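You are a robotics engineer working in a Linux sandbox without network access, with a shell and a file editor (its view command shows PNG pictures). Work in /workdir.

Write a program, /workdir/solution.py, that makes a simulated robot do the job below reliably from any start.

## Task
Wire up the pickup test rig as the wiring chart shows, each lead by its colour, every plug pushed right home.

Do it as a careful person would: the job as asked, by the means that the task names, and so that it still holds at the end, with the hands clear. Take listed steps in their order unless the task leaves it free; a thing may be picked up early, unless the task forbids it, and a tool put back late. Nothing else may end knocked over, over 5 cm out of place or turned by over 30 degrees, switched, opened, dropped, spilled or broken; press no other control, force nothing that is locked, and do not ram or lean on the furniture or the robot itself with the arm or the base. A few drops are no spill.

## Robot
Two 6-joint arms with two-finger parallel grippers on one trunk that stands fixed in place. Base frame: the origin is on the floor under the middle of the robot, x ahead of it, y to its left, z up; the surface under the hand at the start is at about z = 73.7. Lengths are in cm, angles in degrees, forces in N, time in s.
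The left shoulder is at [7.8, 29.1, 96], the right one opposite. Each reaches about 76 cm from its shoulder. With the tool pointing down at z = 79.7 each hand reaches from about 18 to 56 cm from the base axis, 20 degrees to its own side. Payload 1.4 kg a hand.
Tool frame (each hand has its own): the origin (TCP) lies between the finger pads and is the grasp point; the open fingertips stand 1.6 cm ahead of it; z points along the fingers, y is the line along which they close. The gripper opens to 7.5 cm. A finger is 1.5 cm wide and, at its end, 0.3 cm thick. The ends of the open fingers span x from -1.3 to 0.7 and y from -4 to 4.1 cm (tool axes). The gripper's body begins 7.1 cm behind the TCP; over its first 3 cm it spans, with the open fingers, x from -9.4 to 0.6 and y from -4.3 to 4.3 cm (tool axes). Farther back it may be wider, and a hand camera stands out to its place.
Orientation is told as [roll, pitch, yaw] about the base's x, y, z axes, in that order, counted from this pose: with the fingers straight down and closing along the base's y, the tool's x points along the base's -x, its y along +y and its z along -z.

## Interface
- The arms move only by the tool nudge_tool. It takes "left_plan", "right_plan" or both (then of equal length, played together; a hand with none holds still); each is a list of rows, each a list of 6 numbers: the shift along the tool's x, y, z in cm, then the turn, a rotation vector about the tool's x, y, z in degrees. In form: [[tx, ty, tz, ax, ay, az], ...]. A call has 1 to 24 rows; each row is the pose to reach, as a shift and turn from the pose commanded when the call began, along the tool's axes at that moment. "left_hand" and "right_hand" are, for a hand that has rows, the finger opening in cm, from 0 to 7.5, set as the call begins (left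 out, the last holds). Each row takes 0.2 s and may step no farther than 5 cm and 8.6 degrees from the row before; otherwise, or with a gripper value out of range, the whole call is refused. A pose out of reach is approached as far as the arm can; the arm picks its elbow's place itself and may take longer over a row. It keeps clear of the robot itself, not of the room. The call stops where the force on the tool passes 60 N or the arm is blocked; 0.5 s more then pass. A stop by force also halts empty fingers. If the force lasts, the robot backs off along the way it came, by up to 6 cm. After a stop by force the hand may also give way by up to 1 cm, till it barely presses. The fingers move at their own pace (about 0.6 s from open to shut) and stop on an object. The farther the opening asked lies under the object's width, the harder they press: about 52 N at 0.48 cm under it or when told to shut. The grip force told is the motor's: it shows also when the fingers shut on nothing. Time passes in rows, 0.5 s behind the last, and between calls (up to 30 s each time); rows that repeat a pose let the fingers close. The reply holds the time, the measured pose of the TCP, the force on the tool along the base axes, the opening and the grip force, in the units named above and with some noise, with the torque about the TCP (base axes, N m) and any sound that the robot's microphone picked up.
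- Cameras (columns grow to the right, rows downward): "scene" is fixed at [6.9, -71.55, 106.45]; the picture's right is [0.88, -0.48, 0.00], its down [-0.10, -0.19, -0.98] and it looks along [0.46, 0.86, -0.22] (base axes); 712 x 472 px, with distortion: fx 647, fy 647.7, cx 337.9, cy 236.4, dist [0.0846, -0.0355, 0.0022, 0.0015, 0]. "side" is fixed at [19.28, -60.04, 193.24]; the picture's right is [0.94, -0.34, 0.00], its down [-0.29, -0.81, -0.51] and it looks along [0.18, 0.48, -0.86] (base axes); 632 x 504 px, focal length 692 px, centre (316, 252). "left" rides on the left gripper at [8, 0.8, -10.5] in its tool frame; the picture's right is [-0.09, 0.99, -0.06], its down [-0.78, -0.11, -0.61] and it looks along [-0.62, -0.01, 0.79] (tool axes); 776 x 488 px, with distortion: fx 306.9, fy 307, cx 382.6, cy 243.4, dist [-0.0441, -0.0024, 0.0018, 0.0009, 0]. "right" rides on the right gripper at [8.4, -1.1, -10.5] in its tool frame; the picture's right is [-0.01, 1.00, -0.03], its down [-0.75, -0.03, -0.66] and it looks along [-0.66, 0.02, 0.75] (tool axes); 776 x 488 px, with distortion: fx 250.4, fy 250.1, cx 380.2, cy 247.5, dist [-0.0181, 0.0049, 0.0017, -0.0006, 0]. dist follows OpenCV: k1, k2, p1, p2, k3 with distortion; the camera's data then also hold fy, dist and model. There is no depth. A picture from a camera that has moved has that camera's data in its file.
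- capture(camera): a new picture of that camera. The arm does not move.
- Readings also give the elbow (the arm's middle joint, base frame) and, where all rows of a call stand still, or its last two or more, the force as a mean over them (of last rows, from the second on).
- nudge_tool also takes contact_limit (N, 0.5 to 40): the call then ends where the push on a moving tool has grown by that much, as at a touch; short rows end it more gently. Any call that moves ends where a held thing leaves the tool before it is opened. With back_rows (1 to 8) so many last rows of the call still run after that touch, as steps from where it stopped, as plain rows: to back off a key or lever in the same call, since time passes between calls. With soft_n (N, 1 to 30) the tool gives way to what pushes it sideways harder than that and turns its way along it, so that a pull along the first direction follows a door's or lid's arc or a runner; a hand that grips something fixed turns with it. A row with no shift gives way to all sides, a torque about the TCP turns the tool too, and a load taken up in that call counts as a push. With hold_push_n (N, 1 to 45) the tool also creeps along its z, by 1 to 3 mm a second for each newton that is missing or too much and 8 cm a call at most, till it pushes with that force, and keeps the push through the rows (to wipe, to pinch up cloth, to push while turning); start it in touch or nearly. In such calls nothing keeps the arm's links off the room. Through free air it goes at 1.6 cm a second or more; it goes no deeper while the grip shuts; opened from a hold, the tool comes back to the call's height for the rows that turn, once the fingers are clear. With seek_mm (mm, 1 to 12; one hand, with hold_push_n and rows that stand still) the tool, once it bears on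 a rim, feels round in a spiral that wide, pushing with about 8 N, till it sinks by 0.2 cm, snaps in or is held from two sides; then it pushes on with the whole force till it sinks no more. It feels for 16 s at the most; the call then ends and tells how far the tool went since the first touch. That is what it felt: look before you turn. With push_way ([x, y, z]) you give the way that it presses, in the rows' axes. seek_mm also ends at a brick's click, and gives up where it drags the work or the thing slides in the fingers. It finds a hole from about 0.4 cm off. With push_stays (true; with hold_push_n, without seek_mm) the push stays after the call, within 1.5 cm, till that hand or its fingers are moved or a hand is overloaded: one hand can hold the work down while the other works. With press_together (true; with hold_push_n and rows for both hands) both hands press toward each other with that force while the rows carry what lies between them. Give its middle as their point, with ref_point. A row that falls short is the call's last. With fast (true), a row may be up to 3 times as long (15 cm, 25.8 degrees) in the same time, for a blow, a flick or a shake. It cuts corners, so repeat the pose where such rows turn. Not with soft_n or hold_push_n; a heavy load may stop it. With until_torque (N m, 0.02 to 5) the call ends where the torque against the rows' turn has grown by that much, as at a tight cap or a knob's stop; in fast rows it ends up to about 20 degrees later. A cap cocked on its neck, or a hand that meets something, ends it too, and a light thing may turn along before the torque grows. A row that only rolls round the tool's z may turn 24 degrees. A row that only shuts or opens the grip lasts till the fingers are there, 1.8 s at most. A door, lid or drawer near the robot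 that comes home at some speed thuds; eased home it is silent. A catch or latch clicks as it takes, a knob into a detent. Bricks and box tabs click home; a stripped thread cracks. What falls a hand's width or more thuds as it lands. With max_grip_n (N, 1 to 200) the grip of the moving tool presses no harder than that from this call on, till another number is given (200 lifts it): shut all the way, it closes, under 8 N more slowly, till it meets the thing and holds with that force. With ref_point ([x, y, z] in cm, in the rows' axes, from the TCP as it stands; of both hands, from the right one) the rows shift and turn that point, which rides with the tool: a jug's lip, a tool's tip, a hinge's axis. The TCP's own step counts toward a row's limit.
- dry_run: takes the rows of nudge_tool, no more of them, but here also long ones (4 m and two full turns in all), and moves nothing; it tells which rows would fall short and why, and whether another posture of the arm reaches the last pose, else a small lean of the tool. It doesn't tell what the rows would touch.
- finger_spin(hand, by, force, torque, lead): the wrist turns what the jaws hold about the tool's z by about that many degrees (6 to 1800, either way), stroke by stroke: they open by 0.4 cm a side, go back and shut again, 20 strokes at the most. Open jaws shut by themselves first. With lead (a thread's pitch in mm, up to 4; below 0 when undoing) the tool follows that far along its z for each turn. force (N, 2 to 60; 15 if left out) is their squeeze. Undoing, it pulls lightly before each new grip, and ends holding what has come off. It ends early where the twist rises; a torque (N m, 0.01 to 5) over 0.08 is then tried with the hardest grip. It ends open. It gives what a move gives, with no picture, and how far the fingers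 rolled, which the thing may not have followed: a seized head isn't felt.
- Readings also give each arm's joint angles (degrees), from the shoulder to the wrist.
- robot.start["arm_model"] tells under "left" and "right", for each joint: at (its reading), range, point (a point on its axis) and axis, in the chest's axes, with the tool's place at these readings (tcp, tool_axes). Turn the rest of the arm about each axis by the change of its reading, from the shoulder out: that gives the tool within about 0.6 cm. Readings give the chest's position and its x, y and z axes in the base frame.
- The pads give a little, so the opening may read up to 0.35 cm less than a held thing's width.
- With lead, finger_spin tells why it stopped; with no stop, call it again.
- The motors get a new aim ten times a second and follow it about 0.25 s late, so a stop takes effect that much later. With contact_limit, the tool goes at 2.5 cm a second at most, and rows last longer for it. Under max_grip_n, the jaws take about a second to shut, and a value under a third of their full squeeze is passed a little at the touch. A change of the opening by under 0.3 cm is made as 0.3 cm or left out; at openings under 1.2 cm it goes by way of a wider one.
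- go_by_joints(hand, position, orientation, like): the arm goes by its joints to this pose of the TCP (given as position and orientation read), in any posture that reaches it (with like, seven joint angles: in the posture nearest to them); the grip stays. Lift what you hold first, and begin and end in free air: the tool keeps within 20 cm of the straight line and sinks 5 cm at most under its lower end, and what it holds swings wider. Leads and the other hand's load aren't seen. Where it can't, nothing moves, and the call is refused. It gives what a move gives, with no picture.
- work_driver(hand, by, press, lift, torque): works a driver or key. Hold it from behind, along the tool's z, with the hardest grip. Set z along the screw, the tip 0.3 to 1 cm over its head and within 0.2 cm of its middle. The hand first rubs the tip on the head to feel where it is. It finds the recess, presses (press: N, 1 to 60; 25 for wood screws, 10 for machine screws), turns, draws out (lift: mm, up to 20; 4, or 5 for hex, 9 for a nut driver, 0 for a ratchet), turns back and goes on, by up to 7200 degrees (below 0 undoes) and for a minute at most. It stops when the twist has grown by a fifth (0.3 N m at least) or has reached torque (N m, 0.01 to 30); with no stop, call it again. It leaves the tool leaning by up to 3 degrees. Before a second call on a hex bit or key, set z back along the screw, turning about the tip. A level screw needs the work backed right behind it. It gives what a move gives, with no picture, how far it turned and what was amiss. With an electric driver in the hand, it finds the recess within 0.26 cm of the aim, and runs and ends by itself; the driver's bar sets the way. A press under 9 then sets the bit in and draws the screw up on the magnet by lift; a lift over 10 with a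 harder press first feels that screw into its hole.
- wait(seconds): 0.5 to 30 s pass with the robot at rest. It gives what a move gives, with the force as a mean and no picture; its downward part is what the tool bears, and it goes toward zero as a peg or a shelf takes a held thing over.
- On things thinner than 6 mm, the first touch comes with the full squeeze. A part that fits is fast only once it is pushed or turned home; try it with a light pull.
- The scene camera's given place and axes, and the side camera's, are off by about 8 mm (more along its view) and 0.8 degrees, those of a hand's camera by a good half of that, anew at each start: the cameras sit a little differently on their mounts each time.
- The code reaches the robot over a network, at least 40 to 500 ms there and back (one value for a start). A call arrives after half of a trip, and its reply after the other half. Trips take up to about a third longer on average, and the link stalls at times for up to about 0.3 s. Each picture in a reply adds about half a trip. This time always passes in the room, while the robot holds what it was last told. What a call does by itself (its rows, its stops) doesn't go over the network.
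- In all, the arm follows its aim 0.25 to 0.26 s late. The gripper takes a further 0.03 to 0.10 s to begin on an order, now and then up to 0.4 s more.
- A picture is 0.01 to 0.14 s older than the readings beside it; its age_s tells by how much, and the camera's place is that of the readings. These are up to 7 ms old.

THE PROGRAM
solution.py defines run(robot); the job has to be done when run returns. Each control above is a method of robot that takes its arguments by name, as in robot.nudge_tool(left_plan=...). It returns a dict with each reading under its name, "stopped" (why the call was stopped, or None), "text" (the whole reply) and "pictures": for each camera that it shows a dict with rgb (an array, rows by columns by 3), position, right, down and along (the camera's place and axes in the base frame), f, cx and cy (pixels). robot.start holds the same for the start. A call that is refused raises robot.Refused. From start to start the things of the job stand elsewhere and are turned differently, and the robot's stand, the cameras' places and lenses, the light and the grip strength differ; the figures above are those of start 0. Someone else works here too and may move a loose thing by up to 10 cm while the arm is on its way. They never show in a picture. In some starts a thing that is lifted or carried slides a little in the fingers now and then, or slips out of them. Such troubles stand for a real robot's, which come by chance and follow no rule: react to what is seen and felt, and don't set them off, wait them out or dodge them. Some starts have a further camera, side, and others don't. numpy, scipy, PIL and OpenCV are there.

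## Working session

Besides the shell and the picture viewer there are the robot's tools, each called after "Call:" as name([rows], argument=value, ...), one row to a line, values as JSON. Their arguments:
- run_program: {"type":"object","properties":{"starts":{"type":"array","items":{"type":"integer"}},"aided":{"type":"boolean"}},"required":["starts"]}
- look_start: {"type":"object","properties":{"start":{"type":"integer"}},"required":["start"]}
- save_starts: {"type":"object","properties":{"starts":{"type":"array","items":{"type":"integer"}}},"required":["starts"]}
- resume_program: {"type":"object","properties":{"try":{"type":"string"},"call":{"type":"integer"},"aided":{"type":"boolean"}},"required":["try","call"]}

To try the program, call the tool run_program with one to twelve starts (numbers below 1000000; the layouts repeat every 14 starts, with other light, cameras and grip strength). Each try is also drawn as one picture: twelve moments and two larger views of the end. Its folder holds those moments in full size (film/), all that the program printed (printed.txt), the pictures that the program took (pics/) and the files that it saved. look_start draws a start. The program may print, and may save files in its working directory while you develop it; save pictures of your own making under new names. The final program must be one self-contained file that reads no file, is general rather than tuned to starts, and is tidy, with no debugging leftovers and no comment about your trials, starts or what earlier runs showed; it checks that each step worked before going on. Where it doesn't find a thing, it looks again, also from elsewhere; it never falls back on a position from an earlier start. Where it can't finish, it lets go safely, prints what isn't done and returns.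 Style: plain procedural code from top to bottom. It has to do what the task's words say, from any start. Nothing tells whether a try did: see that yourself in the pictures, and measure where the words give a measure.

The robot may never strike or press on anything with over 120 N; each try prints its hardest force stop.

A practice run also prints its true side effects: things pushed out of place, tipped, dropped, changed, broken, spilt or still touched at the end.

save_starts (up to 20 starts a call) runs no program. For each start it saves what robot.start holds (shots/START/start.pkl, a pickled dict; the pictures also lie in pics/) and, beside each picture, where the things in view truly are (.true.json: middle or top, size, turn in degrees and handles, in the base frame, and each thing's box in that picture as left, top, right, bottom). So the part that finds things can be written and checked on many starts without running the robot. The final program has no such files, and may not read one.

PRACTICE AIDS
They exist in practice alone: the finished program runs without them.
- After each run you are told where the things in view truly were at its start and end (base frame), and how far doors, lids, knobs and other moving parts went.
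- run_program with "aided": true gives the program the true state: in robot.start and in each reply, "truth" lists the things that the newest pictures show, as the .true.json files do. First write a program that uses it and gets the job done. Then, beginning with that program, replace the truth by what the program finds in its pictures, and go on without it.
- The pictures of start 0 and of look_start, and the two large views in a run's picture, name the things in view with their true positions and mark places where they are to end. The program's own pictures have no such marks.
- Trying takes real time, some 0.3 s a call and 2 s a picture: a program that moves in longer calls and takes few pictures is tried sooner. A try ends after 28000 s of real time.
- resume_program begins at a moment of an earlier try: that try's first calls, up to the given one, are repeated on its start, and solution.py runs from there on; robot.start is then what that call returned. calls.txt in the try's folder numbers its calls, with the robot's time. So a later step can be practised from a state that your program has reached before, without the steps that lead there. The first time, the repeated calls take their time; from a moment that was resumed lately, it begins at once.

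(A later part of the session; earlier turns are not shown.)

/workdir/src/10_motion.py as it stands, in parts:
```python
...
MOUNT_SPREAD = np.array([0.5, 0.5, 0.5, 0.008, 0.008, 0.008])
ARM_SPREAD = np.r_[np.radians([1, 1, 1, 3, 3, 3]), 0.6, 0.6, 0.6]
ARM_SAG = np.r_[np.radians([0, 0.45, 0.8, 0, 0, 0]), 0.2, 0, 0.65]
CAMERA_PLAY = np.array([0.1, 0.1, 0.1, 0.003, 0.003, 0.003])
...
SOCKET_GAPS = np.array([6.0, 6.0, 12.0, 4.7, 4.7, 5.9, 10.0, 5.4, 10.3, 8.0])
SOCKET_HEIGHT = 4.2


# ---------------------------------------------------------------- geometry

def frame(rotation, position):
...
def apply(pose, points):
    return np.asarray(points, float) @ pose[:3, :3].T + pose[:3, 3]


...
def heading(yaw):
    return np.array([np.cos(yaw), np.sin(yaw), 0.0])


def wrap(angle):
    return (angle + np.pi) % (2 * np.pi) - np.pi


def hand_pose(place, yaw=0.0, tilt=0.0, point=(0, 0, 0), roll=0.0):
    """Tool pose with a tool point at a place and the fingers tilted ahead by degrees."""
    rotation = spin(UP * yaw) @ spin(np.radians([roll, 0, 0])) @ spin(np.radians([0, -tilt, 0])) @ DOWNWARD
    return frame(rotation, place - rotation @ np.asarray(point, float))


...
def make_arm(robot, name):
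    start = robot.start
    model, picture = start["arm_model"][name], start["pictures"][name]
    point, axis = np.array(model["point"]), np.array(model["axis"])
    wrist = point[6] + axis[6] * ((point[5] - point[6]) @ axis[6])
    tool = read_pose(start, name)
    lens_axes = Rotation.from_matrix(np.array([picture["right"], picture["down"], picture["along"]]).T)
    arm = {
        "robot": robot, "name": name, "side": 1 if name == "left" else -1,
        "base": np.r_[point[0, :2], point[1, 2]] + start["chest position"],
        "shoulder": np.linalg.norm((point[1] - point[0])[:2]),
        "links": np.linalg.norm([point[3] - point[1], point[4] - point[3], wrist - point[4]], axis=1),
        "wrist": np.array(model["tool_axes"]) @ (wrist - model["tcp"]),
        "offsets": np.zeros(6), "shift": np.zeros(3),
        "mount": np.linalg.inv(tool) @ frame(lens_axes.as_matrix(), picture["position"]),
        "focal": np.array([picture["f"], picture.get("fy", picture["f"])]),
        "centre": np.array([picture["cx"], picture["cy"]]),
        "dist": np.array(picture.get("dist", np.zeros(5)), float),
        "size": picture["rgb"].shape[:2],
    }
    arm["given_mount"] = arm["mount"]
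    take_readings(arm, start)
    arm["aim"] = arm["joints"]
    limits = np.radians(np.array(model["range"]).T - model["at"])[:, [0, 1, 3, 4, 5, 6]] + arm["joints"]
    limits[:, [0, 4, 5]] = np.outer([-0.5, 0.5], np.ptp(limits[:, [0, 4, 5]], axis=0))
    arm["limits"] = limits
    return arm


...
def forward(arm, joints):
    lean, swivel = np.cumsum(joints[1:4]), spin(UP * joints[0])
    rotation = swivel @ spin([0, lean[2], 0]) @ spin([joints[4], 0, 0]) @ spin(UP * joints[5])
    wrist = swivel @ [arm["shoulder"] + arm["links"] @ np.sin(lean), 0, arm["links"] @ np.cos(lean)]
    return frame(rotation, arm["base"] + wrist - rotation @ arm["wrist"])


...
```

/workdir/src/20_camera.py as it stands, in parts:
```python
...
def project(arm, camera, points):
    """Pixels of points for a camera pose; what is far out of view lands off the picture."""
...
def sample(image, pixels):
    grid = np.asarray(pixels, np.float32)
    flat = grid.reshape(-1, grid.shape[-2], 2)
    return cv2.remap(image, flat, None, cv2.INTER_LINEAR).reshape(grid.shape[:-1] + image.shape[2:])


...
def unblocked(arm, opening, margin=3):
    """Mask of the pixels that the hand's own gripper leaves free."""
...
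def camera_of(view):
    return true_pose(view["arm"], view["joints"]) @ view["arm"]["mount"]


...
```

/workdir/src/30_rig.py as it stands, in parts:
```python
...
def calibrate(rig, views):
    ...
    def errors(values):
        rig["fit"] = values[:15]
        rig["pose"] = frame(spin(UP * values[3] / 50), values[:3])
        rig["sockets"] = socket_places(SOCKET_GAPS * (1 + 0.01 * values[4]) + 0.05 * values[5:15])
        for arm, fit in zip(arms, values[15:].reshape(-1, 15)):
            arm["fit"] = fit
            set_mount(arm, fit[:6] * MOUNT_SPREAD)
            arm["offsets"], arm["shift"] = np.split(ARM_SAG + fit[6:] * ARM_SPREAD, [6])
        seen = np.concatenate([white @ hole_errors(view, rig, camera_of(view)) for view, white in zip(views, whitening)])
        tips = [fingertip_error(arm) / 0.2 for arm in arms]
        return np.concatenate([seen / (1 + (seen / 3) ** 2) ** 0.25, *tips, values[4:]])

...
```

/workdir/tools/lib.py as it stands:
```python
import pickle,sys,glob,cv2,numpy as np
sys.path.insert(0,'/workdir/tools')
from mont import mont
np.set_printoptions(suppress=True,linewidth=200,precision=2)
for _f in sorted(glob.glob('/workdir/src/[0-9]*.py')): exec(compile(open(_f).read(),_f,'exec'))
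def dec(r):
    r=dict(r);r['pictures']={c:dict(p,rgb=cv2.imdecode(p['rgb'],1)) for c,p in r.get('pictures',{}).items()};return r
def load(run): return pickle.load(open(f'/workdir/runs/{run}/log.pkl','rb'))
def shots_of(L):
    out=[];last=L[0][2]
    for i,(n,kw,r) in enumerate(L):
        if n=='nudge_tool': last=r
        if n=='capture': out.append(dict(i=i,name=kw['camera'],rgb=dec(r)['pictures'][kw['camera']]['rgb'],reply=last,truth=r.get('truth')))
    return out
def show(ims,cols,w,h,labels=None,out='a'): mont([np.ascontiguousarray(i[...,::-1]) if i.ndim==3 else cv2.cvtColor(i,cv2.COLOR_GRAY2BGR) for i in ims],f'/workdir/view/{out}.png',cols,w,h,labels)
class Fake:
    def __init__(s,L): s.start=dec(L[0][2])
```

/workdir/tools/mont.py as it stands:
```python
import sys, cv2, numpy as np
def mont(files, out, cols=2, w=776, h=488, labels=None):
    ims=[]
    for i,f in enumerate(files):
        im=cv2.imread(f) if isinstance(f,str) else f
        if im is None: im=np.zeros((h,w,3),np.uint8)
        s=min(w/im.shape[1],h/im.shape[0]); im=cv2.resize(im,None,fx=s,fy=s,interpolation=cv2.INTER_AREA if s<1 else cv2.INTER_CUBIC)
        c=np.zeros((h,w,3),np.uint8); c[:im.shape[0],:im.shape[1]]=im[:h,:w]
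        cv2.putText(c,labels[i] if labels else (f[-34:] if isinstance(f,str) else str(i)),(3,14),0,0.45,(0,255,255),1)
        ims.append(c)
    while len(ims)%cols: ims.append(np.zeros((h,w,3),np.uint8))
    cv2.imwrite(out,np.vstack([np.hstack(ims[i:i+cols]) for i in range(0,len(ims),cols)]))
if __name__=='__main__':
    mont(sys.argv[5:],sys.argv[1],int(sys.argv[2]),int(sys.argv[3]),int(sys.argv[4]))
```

View /workdir/view/a.png

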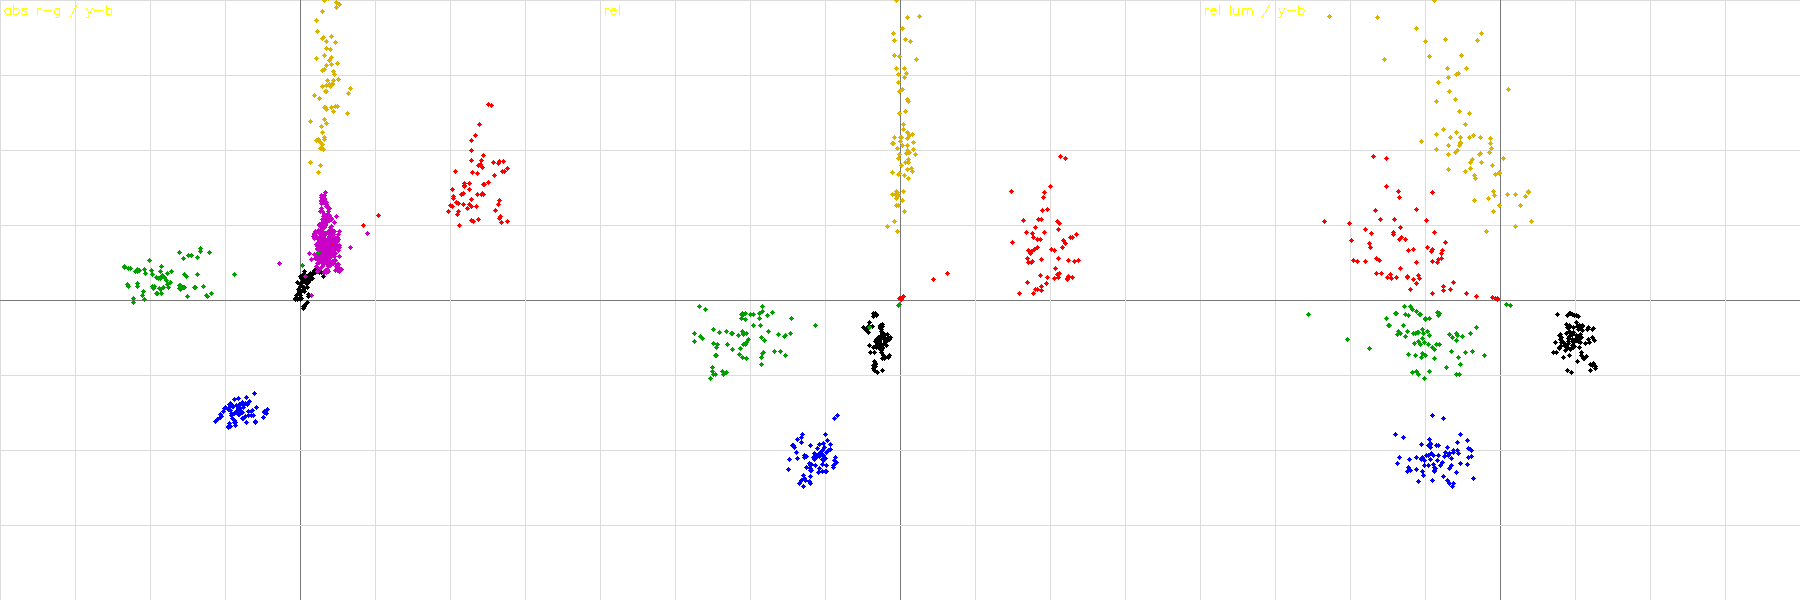

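```bash
cd /workdir && python3 - <<'EOF'
p='/workdir/src/10_motion.py';s=open(p).read()
s=s.replace('SOCKET_HEIGHT = 4.2','''SOCKET_HEIGHT = 4.2
SMALL_PLUG = {"radius": 0.55, "half": 1.35, "pin": 1.45, "pin_radius": 0.175, "boot": 1.0, "boot_radius": 0.35}
LARGE_PLUG = {"radius": 0.7, "half": 1.6, "pin": 3.0, "pin_radius": 0.315, "boot": 1.2, "boot_radius": 0.4}
PLUGS = {"red": SMALL_PLUG, "yellow": SMALL_PLUG, "green": SMALL_PLUG, "blue": LARGE_PLUG, "white": LARGE_PLUG}
CORD_RADIUS = 0.22''')
s=s.replace('''def hand_pose(''','''def ramp(value, low, high):
    return np.clip((value - low) / (high - low), 0, 1)


def hand_pose(''')
open(p,'w').write(s)
EOF
cat > src/40_plugs.py <<'EOF'

# ---------------------------------------------------------------- seeing plugs

def colour_maps(rgb, backdrop):
    """For each lead colour and for black: how far each pixel has it, judged against the bench's colour."""
    r, g, b = np.moveaxis(np.log((rgb + np.float32(8)) / (backdrop + np.float32(8))), -1, 0)
    maps = {
        "red": ramp(r - g, 0.2, 0.6),
        "yellow": ramp((r + g) / 2 - b - 1.2 * np.abs(r - g), 0.1, 0.42),
        "green": ramp(g - r, 0.2, 0.6) * ramp(g - b, -0.3, -0.15),
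        "blue": ramp(b - r, 0.35, 0.9) * ramp(b - g, 0.15, 0.3) * ramp(-r, 0, 0.2),
        "white": ramp(b, 0.12, 0.38) * ramp(r, -0.15, 0.0),
    }
    dark = ramp(-np.maximum(np.maximum(r, g), b), 0.35, 0.85)
    maps = {colour: share * (1 - dark) for colour, share in maps.items()}
    return dict(maps, dark=dark)


def cover(sights, origin, axis, start, end, radius, blur):
    """Soft outline of a stretch of cylinder along sight lines; origin is told from the camera."""
    cosine = sights @ axis
    sine = np.sqrt(np.maximum(1 - cosine ** 2, 1e-6))
    aside = np.abs(sights @ np.cross(axis, origin)) / sine
    along = (cosine * (sights @ origin) - axis @ origin) / sine
    chord = np.sqrt(np.maximum(radius ** 2 - aside ** 2, 0)) * np.abs(cosine)
    inside = np.minimum(along - start * sine, end * sine - along) + chord
    return ramp(radius - aside, -blur, blur) * ramp(inside, -blur, blur)


def draw_plug(sights, origin, axis, shape, blur):
    """What is seen of the cord's end, the boot, the barrel and the pin of a plug."""
    back = -shape["half"] - shape["boot"]
    parts = [cover(sights, origin, axis, *stretch, blur) for stretch in (
        (back - 0.8, back, CORD_RADIUS), (back, -shape["half"], shape["boot_radius"]),
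        (-shape["half"], shape["half"], shape["radius"]),
        (shape["half"], shape["half"] + shape["pin"], shape["pin_radius"]))]
    hidden = 0
    for index in range(4) if axis @ origin > 0 else range(3, -1, -1):
        parts[index] = parts[index] * (1 - hidden)
        hidden = hidden + parts[index]
    return parts


def bench_grid(middle, reach, height):
    steps = np.arange(-round(reach / CELL), round(reach / CELL) + 1) * CELL
    y, x = np.meshgrid(middle[1] + steps, middle[0] + steps)
    return np.stack([x, y, np.full_like(x, height)], -1)


def flatten(view, rig):
    """Lay a picture flat on the bench and sort its colours."""
    arm, camera = view["arm"], camera_of(view)
    height = camera[2, 3] - rig["bench"]
    middle = camera[:3, 3] + camera[:3, 2] * 6
    grid = bench_grid((middle / CELL).round() * CELL, np.clip(1.2 * height, 18, 32), rig["bench"] + 0.4)
    pixels = project(arm, camera, grid)
    rgb = sample(view["rgb"], pixels)
    seen = sample(unblocked(arm, view["opening"], 1), pixels) > 0.99
    seen &= apply(np.linalg.inv(rig["pose"]), grid)[..., 0] < -0.2
    coarse, coarse_seen = rgb[::4, ::4], seen[::4, ::4]
    typical = np.median(coarse[coarse_seen], 0) if coarse_seen.any() else np.full(3, 128)
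    ratio = np.log((coarse + 8.0) / (typical + 8))
    bare = (coarse_seen & (np.ptp(ratio, axis=2) < 0.18) & (np.abs(ratio.mean(2) + 0.15) < 0.6))[..., None]
    spread = cv2.GaussianBlur(np.dstack([coarse * bare, bare]).astype(np.float32), (0, 0), 5)
    filled = np.where(bare, coarse, (spread[..., :3] + 0.01 * typical) / (spread[..., 3:] + 0.01))
    backdrop = cv2.resize(cv2.medianBlur(filled.astype(np.uint8), 13), seen.shape[::-1])
    sights = grid - camera[:3, 3]
    return {"grid": grid, "seen": seen, "maps": colour_maps(rgb, backdrop), "eye": camera[:3, 3], "rgb": rgb,
            "sights": sights / np.linalg.norm(sights, axis=-1, keepdims=True), "focal": arm["focal"][0],
            "bench": rig["bench"]}


def fit_lying_plug(flat, colour, row, column):
    """The best plug of a colour, lying flat, around a cell of a flattened picture."""
    shape = PLUGS[colour]
    reach = round((shape["half"] + shape["boot"] + 1.6) / CELL)
    window = np.s_[max(row - reach, 0):row + reach, max(column - reach, 0):column + reach]
    seen = flat["seen"][window]
    sights, own, dark = (field[window][seen] for field in (flat["sights"], flat["maps"][colour], flat["maps"]["dark"]))
    sight = flat["sights"][row, column]
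    first = sight * (flat["bench"] + shape["radius"] - flat["eye"][2]) / sight[2]
    blur = max(0.1, 1.3 * np.linalg.norm(first) / flat["focal"])

    def errors(values, skip=1):
        cord, boot, barrel, pin = draw_plug(sights[::skip], first + [*values[:2], 0], heading(values[2]), shape, blur)
        return np.r_[own[::skip] - barrel - 0.8 * cord, 1.2 * (dark[::skip] - 0.8 * boot - 0.2 * pin)]

    yaw = min(np.radians(np.arange(0, 360, 15)), key=lambda yaw: (errors([0, 0, yaw], 3) ** 2).sum())
    fits = [least_squares(errors, [0, 0, way], ftol=1e-3, max_nfev=15) for way in (yaw + 2 * np.pi, yaw + np.pi)]
    x, y, yaw = min(fits, key=lambda fit: fit.cost).x
    origin, axis = first + [x, y, 0], heading(yaw)
    sights, own, dark = flat["sights"][window], flat["maps"][colour][window], flat["maps"]["dark"][window]
    cord, boot, barrel, pin = draw_plug(sights, origin, axis, shape, blur)
    halo = cover(sights, origin, axis, -shape["half"] - 0.8, shape["half"] + 0.8, shape["radius"] + 0.6, blur)
    halo *= cord + boot + barrel + pin < 0.01

    def share(field, part):
        return (field * seen * part ** 2).sum() / max((part ** 2).sum(), 1e-6)

    return {"colour": colour, "place": flat["eye"] + origin, "yaw": wrap(yaw),
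            "terms": (share(own, barrel), share(own, halo), share(dark, boot), share(own, cord), share(1, halo), share(dark, pin), abs(fits[0].cost - fits[1].cost)),  #D
            "score": share(own, barrel) - share(own, halo) / max(share(1, halo), 0.1)
            + min(share(dark, boot), 0.5) + 0.3 * share(own, cord) - 0.8}


def find_plugs(flat, colour):
    """The plugs of a colour that lie in a flattened picture, best first."""
    thickness = cv2.GaussianBlur(flat["maps"][colour] * flat["seen"], (0, 0), 0.55 / CELL)
    near_boot = cv2.dilate(flat["maps"]["dark"] * flat["seen"], np.ones((round(5.5 / CELL),) * 2)) > 0.4
    rows, columns = np.nonzero((thickness == cv2.dilate(thickness, np.ones((9, 9)))) & (thickness > 0.45) & near_boot)
    order = np.argsort(np.abs(thickness[rows, columns] - 0.75))[:10]
    return distinct([fit_lying_plug(flat, colour, rows[index], columns[index]) for index in order])


def distinct(plugs):
    kept = []
    for plug in sorted(plugs, key=lambda plug: -plug["score"]):
        if plug["score"] > MIN_SCORE and all(np.linalg.norm(plug["place"] - other["place"]) > 1.0 for other in kept):
            kept.append(plug)
    return kept

EOF
sed -i 's/^CORD_RADIUS.*/&\nCELL = 0.1\nMIN_SCORE = 0.1/' src/10_motion.py
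cat > tools/dettest.py <<'EOF'
exec(open('/workdir/tools/lib.py').read())
import time
R=[]
for s in map(int,sys.argv[2:]):
    rig,A,V=pickle.load(open(f'/tmp/cal{s}.pkl','rb'));rig['bench']=rig['pose'][2,3]-4.2;t0=time.time()
    for k in (0,1,2,3,5,7,12,13,14,15,17,19):
        v=V[k];F=flatten(v,rig)
        for c in PLUGS:
            P=find_plugs(F,c);T=[]
            for t in {tuple(t['centre']):t for w in V for t in w['truth'] if t['name']==c+' jack plug'}.values():
                d=np.radians(t['yaw']+90);T.append((np.array(t['centre']),d))
            off=.9 if c in('blue','white') else .25;used=set()
            for p in P:
                e=[p['place']+heading(p['yaw'])*off-t[0] for t in T];j=int(np.argmin([np.linalg.norm(x[:2]) for x in e]));ok=np.linalg.norm(e[j][:2])<1.3
                ij=((p['place']-F['grid'][0,0])/CELL)[:2];im=cv2.getRectSubPix(F['rgb'],(90,90),(ij[1],ij[0]));im=cv2.resize(im,(180,180));cv2.arrowedLine(im,(90,90),(int(90+30*np.sin(p['yaw'])),int(90+30*np.cos(p['yaw']))),(255,0,255))
                R.append(dict(s=s,k=k,c=c,kind='ok' if ok else 'fp',p=p,e=e[j],dy=np.degrees(wrap(2*(p['yaw']-T[j][1]))/2),j=j,im=im))
                if ok: used.add(j)
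            for j,t in enumerate(T):
                ij=((t[0]-F['grid'][0,0])/CELL)[:2].astype(int)
                if j not in used and ij.min()>30 and ij.max()<len(F['seen'])-30 and F['seen'][ij[0]-25:ij[0]+25,ij[1]-25:ij[1]+25].mean()>.95:
                    R.append(dict(s=s,k=k,c=c,kind='miss',im=cv2.getRectSubPix(F['rgb'],(90,90),(float(ij[1]),float(ij[0])))))
    print(s,'%.0fs'%(time.time()-t0),end=' ')
pickle.dump(R,open(sys.argv[1],'wb'))
EOF
cat > tools/detrep.py <<'EOF'
exec(open('/workdir/tools/lib.py').read())
R=pickle.load(open('/tmp/d1','rb'))+pickle.load(open('/tmp/d2','rb'))
ok=[r for r in R if r['kind']=='ok'];fp=[r for r in R if r['kind']=='fp'];ms=[r for r in R if r['kind']=='miss']
print(len(ok),len(fp),len(ms),'score pct',np.percentile([r['p']['score'] for r in ok],[1,5,10,25,50]),'fp',np.sort([r['p']['score'] for r in fp])[::-1][:30])
for s in range(12):
    E=np.array([np.r_[r['e'],r['dy']] for r in ok if r['s']==s and r['p']['score']>.6]);print(s,len(E),E.mean(0),E.std(0))
for c in PLUGS: print(c,np.percentile([r['p']['terms'] for r in ok if r['c']==c],[10,50],axis=0).ravel())
flip=[r for r in ok if np.mean([np.cos(r['p']['yaw']-q['p']['yaw'])*q['p']['score'] for q in ok if (q['s'],q['c'],q['j'])==(r['s'],r['c'],r['j'])])<0]
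X=sorted(fp,key=lambda r:-r['p']['score'])[:20]+ms[:10]+flip[:10]+sorted(ok,key=lambda r:abs(r['p']['score']-.45))[:10]
show([r['im'] for r in X],10,180,180,[f"{r['kind']} {r['s']}/{r['k']} {r['c'][:3]} {r['p']['score'] if 'p' in r else 0:.2f}" for r in X]);print(len(flip))
EOF
export OMP_NUM_THREADS=1; python3 tools/dettest.py /tmp/d1 0 1 2 3 4 5 & python3 tools/dettest.py /tmp/d2 6 7 8 9 10 11; wait; python3 tools/detrep.py
```

```text
6 4s 7 5s 8 4s 9 6s 10 7s 11 5s 0 7s 1 5s 2 6s 3 6s 4 4s 5 5s 399 138 85 score pct [0.19 0.45 0.58 0.71 0.85] fp [0.99 0.98 0.97 0.97 0.97 0.96 0.96 0.95 0.94 0.94 0.94 0.94 0.94 0.94 0.93 0.93 0.93 0.93 0.93 0.93 0.92 0.92 0.92 0.92 0.92 0.92 0.91 0.91 0.91 0.91]
0 39 [ 0.01 -0.43 -0.21 -2.04] [0.28 0.32 0.03 2.79]
1 36 [-0.2  -0.19 -0.11 -0.87] [0.21 0.25 0.02 2.22]
2 0 nan nan
3 44 [-0.48 -0.07  0.   -1.89] [0.18 0.29 0.02 4.74]
4 34 [-0.49  0.52 -0.31 -0.72] [0.36 0.27 0.02 3.49]
5 40 [-0.72 -0.08 -0.41 -1.67] [0.19 0.36 0.03 2.81]
6 12 [-1.12 -0.12 -0.18 -0.37] [0.07 0.25 0.   1.73]
7 28 [ 0.99  0.32 -0.16 -0.62] [0.12 0.26 0.02 2.4 ]
8 27 [ 0.47 -0.4  -0.01 -1.06] [0.47 0.31 0.03 3.92]
9 0 nan nan
10 46 [ 0.45 -0.06  0.   -8.73] [ 0.21  0.18  0.03 22.66]
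11 43 [-0.83 -0.01  0.2   0.1 ] [0.16 0.18 0.03 2.22]
red [ 0.85  0.    0.66  0.59  0.9   0.   31.62  0.92  0.    0.82  0.81  1.    0.01 67.08]
yellow [ 0.73  0.    0.62  0.62  0.89  0.   54.84  0.97  0.    0.78  0.91  1.    0.01 74.62]
green [ 0.84  0.    0.67  0.68  0.9   0.   41.94  0.92  0.    0.83  0.82  1.    0.01 71.33]
blue [ 0.87  0.    0.39  0.56  0.78  0.   41.93  0.96  0.    0.6   0.83  1.    0.02 61.71]
white [ 0.72  0.    0.35  0.43  0.92  0.   27.37  0.85  0.    0.6   0.76  1.    0.   52.66]
1/workdir/tools/detrep.py:6: RuntimeWarning: Mean of empty slice.
  E=np.array([np.r_[r['e'],r['dy']] for r in ok if r['s']==s and r['p']['score']>.6]);print(s,len(E),E.mean(0),E.std(0))
numpy/_core/_methods.py:144: RuntimeWarning: invalid value encountered in scalar divide
  ret = ret.dtype.type(ret / rcount)
numpy/_core/_methods.py:222: RuntimeWarning: Degrees of freedom <= 0 for slice
  ret = _var(a, axis=axis, dtype=dtype, out=out, ddof=ddof,
numpy/_core/_methods.py:180: RuntimeWarning: invalid value encountered in divide
  arrmean = um.true_divide(arrmean, div, out=arrmean,
numpy/_core/_methods.py:214: RuntimeWarning: invalid value encountered in scalar divide
  ret = ret.dtype.type(ret / rcount)
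```

View /workdir/view/a.png

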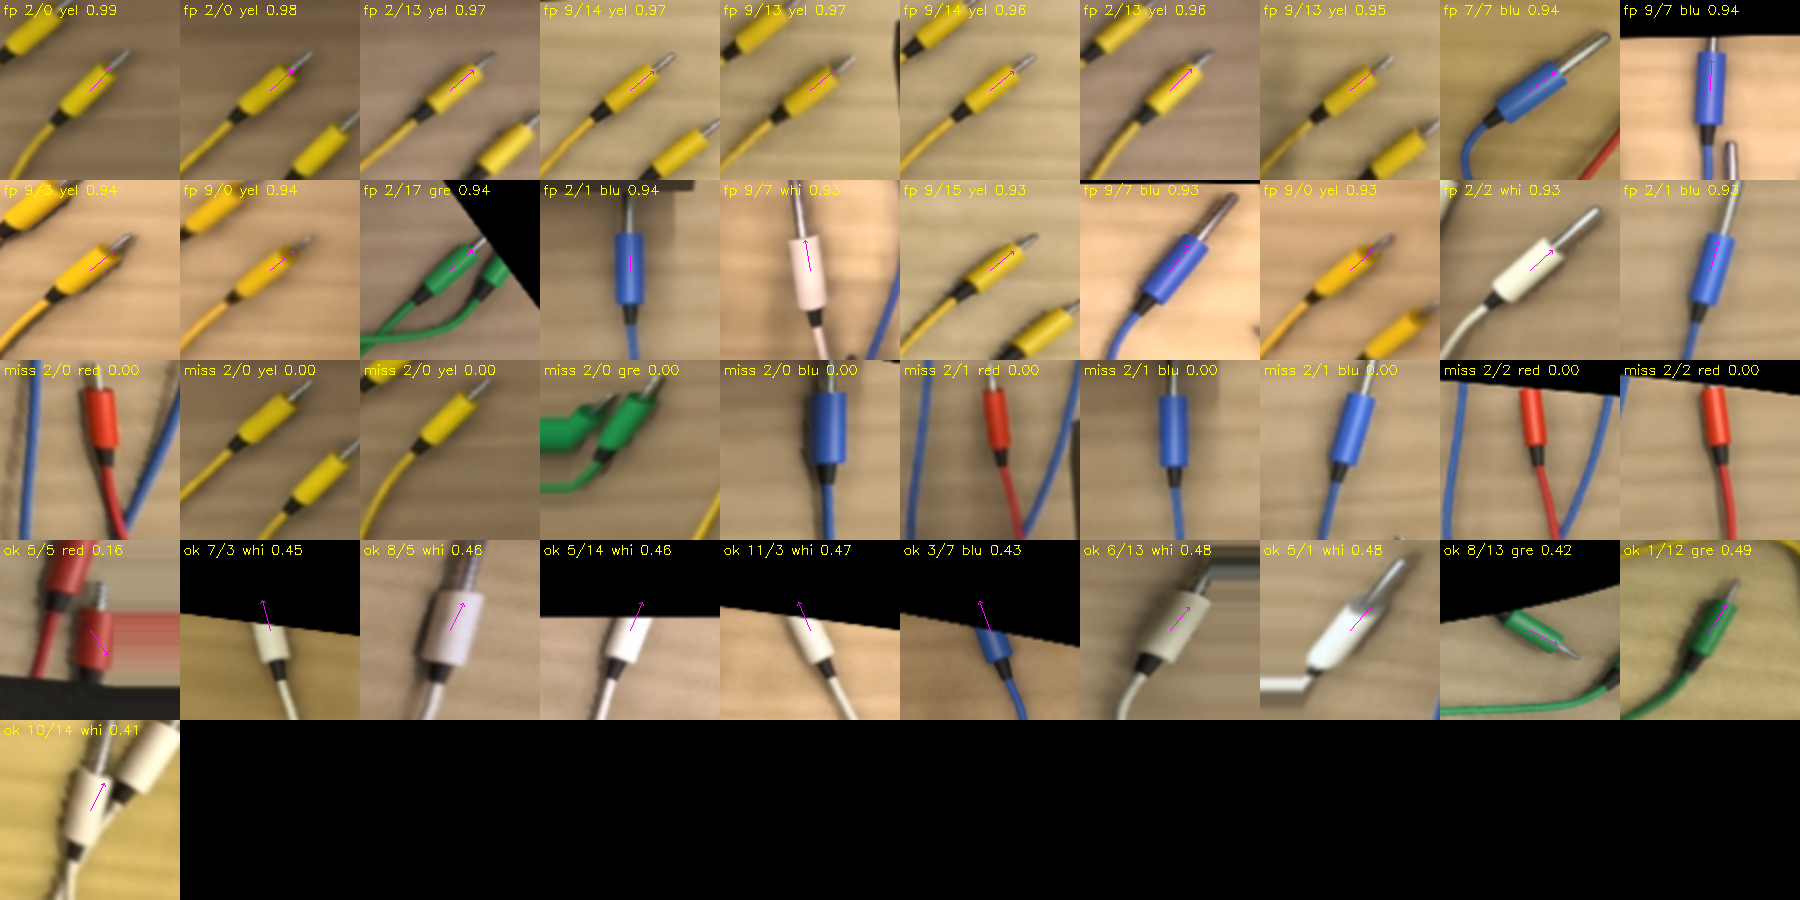

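```bash
cd /workdir && python3 - <<'EOF'
p='/workdir/src/10_motion.py';s=open(p).read()
s=s.replace('0]), 0.2, 0, 0.65]','0]), 0, 0, 0]').replace('0.6, 0.6, 0.6]','0.4, 0.4, 0.4]')
s=s.replace('''    arm["aim"] = arm["joints"]
    limits''','''    arm["aim"] = arm["first_joints"] = arm["joints"]
    limits''')
open(p,'w').write(s)
p='/workdir/src/30_rig.py';s=open(p).read()
s=s.replace('''            arm["offsets"], arm["shift"] = np.split(ARM_SAG + fit[6:] * ARM_SPREAD, [6])
''','''            arm["offsets"], shift = np.split(ARM_SAG + fit[6:] * ARM_SPREAD, [6])
            drift = forward(arm, arm["first_joints"] + arm["offsets"]) - forward(arm, arm["first_joints"])
            arm["shift"] = shift - drift[:3, 3]
''')
open(p,'w').write(s)
p='/workdir/tools/detrep.py';s=open(p).read()
s+='''
d=[]
for r in ok:
    g=[q['dy'] for q in ok if (q['s'],q['c'],q['j'])==(r['s'],r['c'],r['j']) and q['p']['score']>.6]
    if len(g)>2 and r['p']['score']>.6: d.append(r['dy']-np.mean(g))
print('yaw consistency',np.std(d))
'''
open(p,'w').write(s)
EOF
export OMP_NUM_THREADS=1; (python3 /tmp/rig.py 0 1 2 3 4 5 > /tmp/o1; python3 tools/dettest.py /tmp/d1 0 1 2 3 4 5) & python3 /tmp/rig.py 6 7 8 9 10 11 > /tmp/o2;  python3 tools/dettest.py /tmp/d2 6 7 8 9 10 11; wait; python3 tools/detrep.py;  cat /tmp/o1 /tmp/o2 | grep yaw | cut -c1-50,95-
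```

```text
6 4s 7 4s 8 4s 9 5s 10 8s 11 6s 0 6s 1 4s 2 5s 3 7s 4 6s 5 7s 490 42 19 score pct [0.18 0.46 0.58 0.72 0.85] fp [0.9  0.88 0.86 0.86 0.86 0.83 0.82 0.8  0.77 0.73 0.72 0.65 0.6  0.58 0.58 0.52 0.51 0.45 0.43 0.42 0.38 0.37 0.37 0.35 0.33 0.32 0.3  0.27 0.21 0.21]
0 39 [-0.5   0.47 -0.16 -1.36] [0.16 0.31 0.03 2.86]
1 36 [-0.44  0.15 -0.14 -0.75] [0.19 0.24 0.02 2.21]
2 30 [-0.62  0.17 -0.09 -0.8 ] [0.13 0.26 0.02 2.15]
3 44 [-0.64  0.1  -0.08 -1.84] [0.17 0.29 0.02 4.73]
4 37 [-0.53 -0.47 -0.16 -1.22] [0.28 0.3  0.02 3.44]
5 41 [-0.62  0.2  -0.31 -1.28] [0.14 0.36 0.03 2.74]
6 22 [-0.7   0.06 -0.15 -1.07] [0.15 0.37 0.03 1.86]
7 38 [-0.12 -0.12 -0.18  0.31] [0.18 0.27 0.02 3.02]
8 28 [-0.38  0.03 -0.25  0.31] [0.16 0.3  0.03 4.  ]
9 28 [-0.65  0.77 -0.12 -0.79] [0.15 0.26 0.02 3.7 ]
10 46 [-0.27 -0.34 -0.17 -8.45] [ 0.17  0.18  0.03 22.65]
11 43 [-0.31 -0.26  0.03 -0.43] [0.21 0.17 0.03 2.24]
red [ 0.85  0.    0.7   0.51  0.89  0.   32.15  0.93  0.    0.83  0.81  1.    0.01 66.32]
yellow [ 0.84  0.    0.64  0.75  0.9   0.   56.32  0.98  0.    0.79  0.91  1.    0.01 74.55]
green [ 0.84  0.    0.67  0.66  0.84  0.   39.05  0.92  0.    0.83  0.82  1.    0.01 69.91]
blue [ 0.87  0.    0.41  0.53  0.74  0.   41.46  0.96  0.    0.6   0.83  1.    0.02 60.87]
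white [ 0.74  0.    0.36  0.42  0.82  0.   27.44  0.86  0.    0.58  0.77  1.    0.   50.96]
3
yaw consistency 1.8583961118390575
0 [54.11  5.55 77.72] yaw 5.5 [ 5.97  5.97 11.93  nch 73.68 3s
1 [48.62  1.65 78.68] yaw -3.7 [ 5.97  5.98 11.95 ench 74.65 4s
2 [48.01 12.6  78.57] yaw 4.7 [ 5.97  5.97 11.93  nch 74.45 3s
3 [49.33  4.14 77.39] yaw 2.4 [ 5.97  5.97 11.93  nch 73.25 3s
4 [45.26 -2.09 77.97] yaw -4.8 [ 5.97  5.97 11.94 ench 73.95 3s
5 [51.19 -7.33 78.77] yaw -5.0 [ 5.95  5.95 11.91 ench 74.88 3s
6 [44.69  7.45 79.04] yaw -1.0 [ 5.96  5.96 11.93 ench 74.97 3s
7 [48.51  1.21 77.3 ] yaw -2.2 [ 5.98  5.98 11.96 ench 73.25 3s
8 [48.18  9.71 78.69] yaw -4.8 [ 5.98  5.98 11.96 ench 74.75 3s
9 [47.66  8.07 77.41] yaw -0.1 [ 5.97  5.98 11.96 ench 73.35 3s
10 [ 53.61 -10.17  77.4 ] yaw -4.4 [ 5.97  5.97 115] bench 73.38 3s
11 [49.36  6.94 79.21] yaw 1.2 [ 5.95  5.95 11.91 ench 74.97 2s
```

View /workdir/view/a.png

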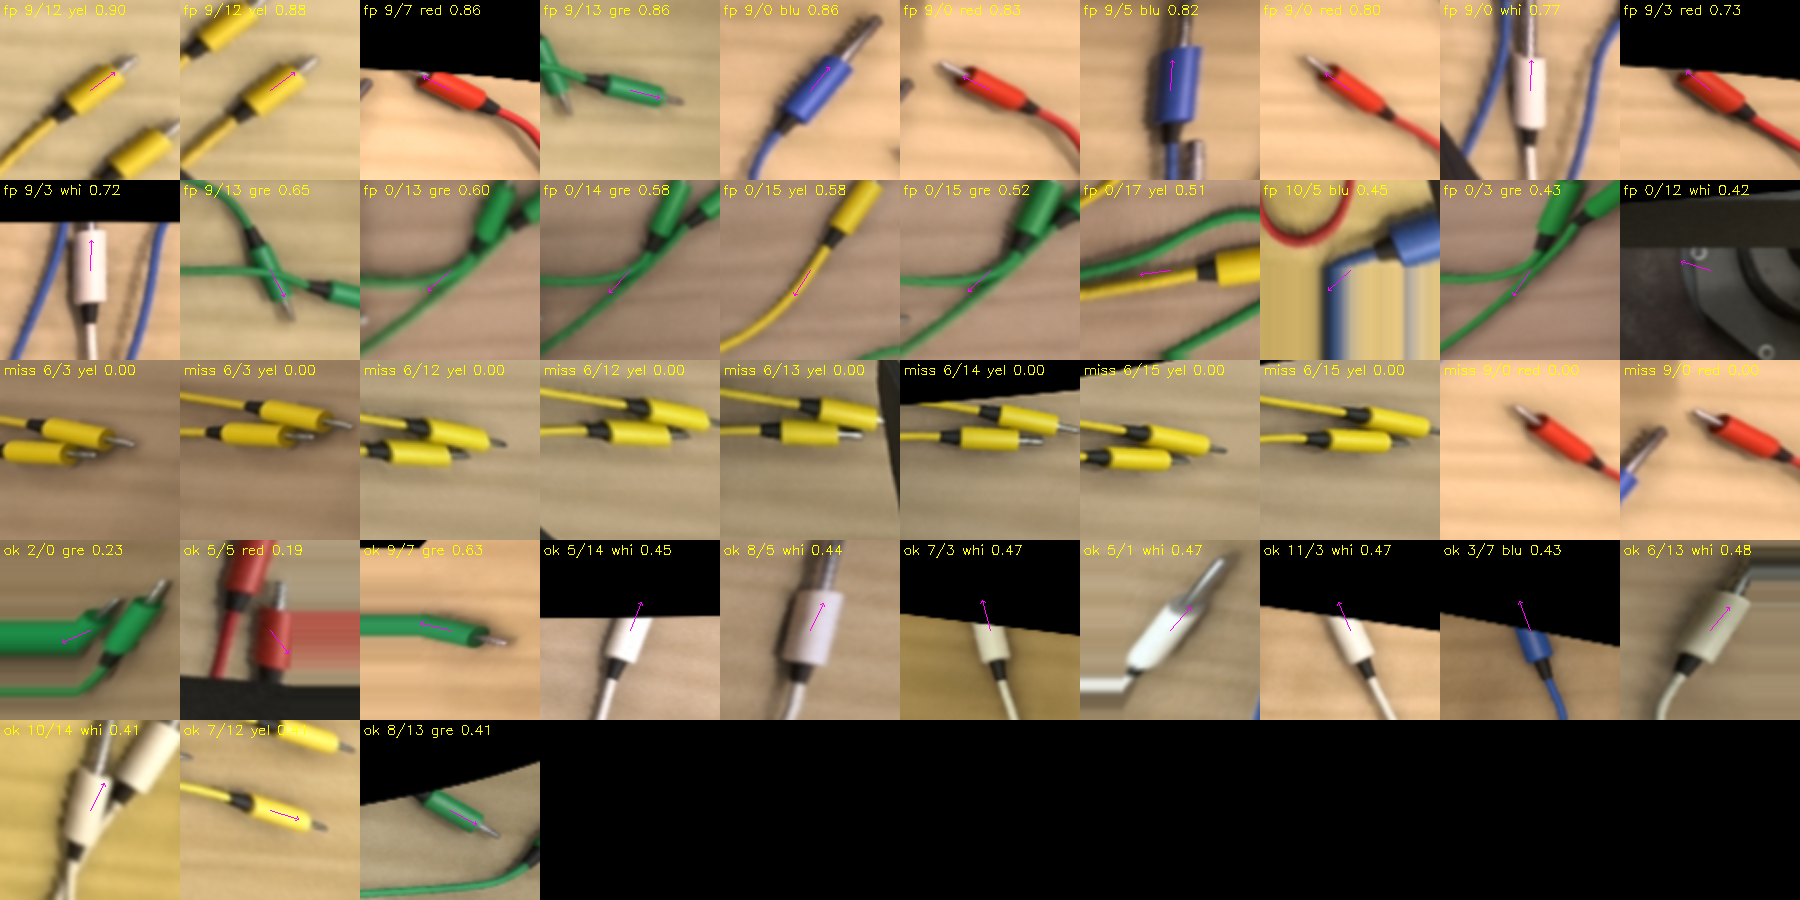

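```bash
cd /workdir && python3 - <<'EOF'
p='/workdir/src/10_motion.py';s=open(p).read()
s=s.replace('0]), 0, 0, 0]','0]), 0.45, 0, 0.15]')
open(p,'w').write(s)
p='/workdir/src/40_plugs.py';s=open(p).read()
a=s.index('def find_plugs');b=s.index('def distinct')
s=s[:a]+'''def find_plugs(flat, colour):
    """The plugs of a colour that lie in a flattened picture, best first."""
    own = flat["maps"][colour] * flat["seen"]
    thickness = cv2.GaussianBlur(own, (0, 0), 0.3 / CELL)
    cores = cv2.GaussianBlur(ramp(thickness, 0.6, 0.9), (0, 0), 0.3 / CELL)
    cores *= cv2.dilate(flat["maps"]["dark"] * flat["seen"], np.ones((round(5.5 / CELL),) * 2)) > 0.4
    cores *= cv2.GaussianBlur(own, (0, 0), 1.2 / CELL) < 0.65
    plugs = []
    while cores.max() > 0.15 and len(plugs) < 12:
        row, column = np.unravel_index(cores.argmax(), cores.shape)
        plugs.append(fit_lying_plug(flat, colour, row, column))
        cv2.circle(cores, (column, row), round(1.2 / CELL), 0, -1)
    return distinct(plugs)


def along_plug(plug, distance):
    return plug["place"] + heading(plug["yaw"]) * distance


def same_plug(one, other):
    boot = -PLUGS[one["colour"]]["half"] - 0.5
    return one["colour"] == other["colour"] and any(
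        np.linalg.norm(along_plug(one, distance) - along_plug(other, distance)) < 0.9 for distance in (0, boot))


def distinct(plugs):
    kept = []
    for plug in sorted(plugs, key=lambda plug: -plug["score"]):
        if plug["score"] > MIN_SCORE and not any(same_plug(plug, other) for other in kept):
            kept.append(plug)
    return kept

'''
s=s.replace('''    yaw = min(np.radians(np.arange(0, 360, 15)), key=lambda yaw: (errors([0, 0, yaw], 3) ** 2).sum())
    fits = [least_squares(errors, [0, 0, way], ftol=1e-3, max_nfev=15) for way in (yaw + 2 * np.pi, yaw + np.pi)]
''','''    guesses = [np.r_[heading(yaw)[:2] * slide, yaw] for yaw in np.radians(range(360, 720, 20)) for slide in (-0.8, 0, 0.8)]
    guess = min(guesses, key=lambda guess: (errors(guess, 7) ** 2).sum())
    fits = [least_squares(errors, guess + [0, 0, flip], ftol=1e-3, max_nfev=15) for flip in (0, np.pi)]
''')
s=s.replace('''    def share(field''','''    flanks = barrel * (1 - cover(sights, origin, axis, -9, 9, CORD_RADIUS, blur))

    def share(field''').replace('"score": share(own, barrel)','"score": share(own, flanks)')
s=s.replace('np.clip(1.2 * height, 18, 32)','np.clip(1.4 * height, 22, 36)')
open(p,'w').write(s)
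EOF
export OMP_NUM_THREADS=1; (python3 /tmp/rig.py 0 1 2 3 4 5 > /tmp/o1; python3 tools/dettest.py /tmp/d1 0 1 2 3 4 5) & python3 /tmp/rig.py 6 7 8 9 10 11 > /tmp/o2;  python3 tools/dettest.py /tmp/d2 6 7 8 9 10 11; wait; python3 tools/detrep.py | grep -v '^[0-9]* [0-9]* \['
python3 - <<'EOF'
exec(open('/workdir/tools/lib.py').read())
acc={c:[] for c in PLUGS}
for s in range(12):
    rig,A,V=pickle.load(open(f'/tmp/cal{s}.pkl','rb'));rig['bench']=rig['pose'][2,3]-4.2
    for k in (0,1,5,6,7,13,17,18,19):
        v=V[k];F=flatten(v,rig)
        for c in PLUGS:
            for p in find_plugs(F,c):
                d=p['place']-F['eye'];d/=np.linalg.norm(d);ax=heading(p['yaw'])
                if p['score']<.75 or abs(d@ax)>.25: continue
                l=np.cross(ax,d);l/=np.linalg.norm(l);a,b=np.meshgrid(np.arange(-4,6,.01),np.arange(-1,1,.01))
                acc[c].append(sample(v['rgb'],project(v['arm'],camera_of(v),p['place']+a[...,None]*ax+b[...,None]*l)))
ims=[]
for c in acc:
    im=np.mean(acc[c],0).astype(np.uint8);im[::50,::5]=0;im[::5,::50]=0;im[:,400]=255;ims.append(im)
show(ims,2,1000,200,[f'{c} {len(acc[c])}' for c in acc],'b')
EOF
```

```text
6 14s 7 16s 8 13s 9 17s 10 27s 11 15s 0 21s 1 15s 2 18s 3 18s 4 16s 5 17s 544 25 19 score pct [0.16 0.37 0.47 0.64 0.79] fp [0.74 0.74 0.68 0.65 0.62 0.6  0.53 0.41 0.4  0.38 0.33 0.31 0.28 0.28 0.26 0.24 0.23 0.23 0.19 0.18 0.18 0.18 0.16 0.12 0.11]
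red [ 0.85  0.    0.72  0.54  0.81  0.   30.83  0.92  0.    0.83  0.79  1.    0.01 65.81]
yellow [ 0.9   0.    0.68  0.72  0.89  0.   54.33  0.98  0.    0.81  0.91  1.    0.01 73.71]
green [ 0.84  0.    0.68  0.64  0.85  0.   39.78  0.91  0.    0.83  0.81  1.    0.01 69.24]
blue [ 0.7   0.    0.42  0.6   0.64  0.   39.55  0.96  0.    0.6   0.83  1.    0.01 59.46]
white [ 0.72  0.    0.36  0.47  0.79  0.   28.53  0.85  0.    0.58  0.76  1.    0.   53.21]
1
yaw consistency 1.6092118547166745
```

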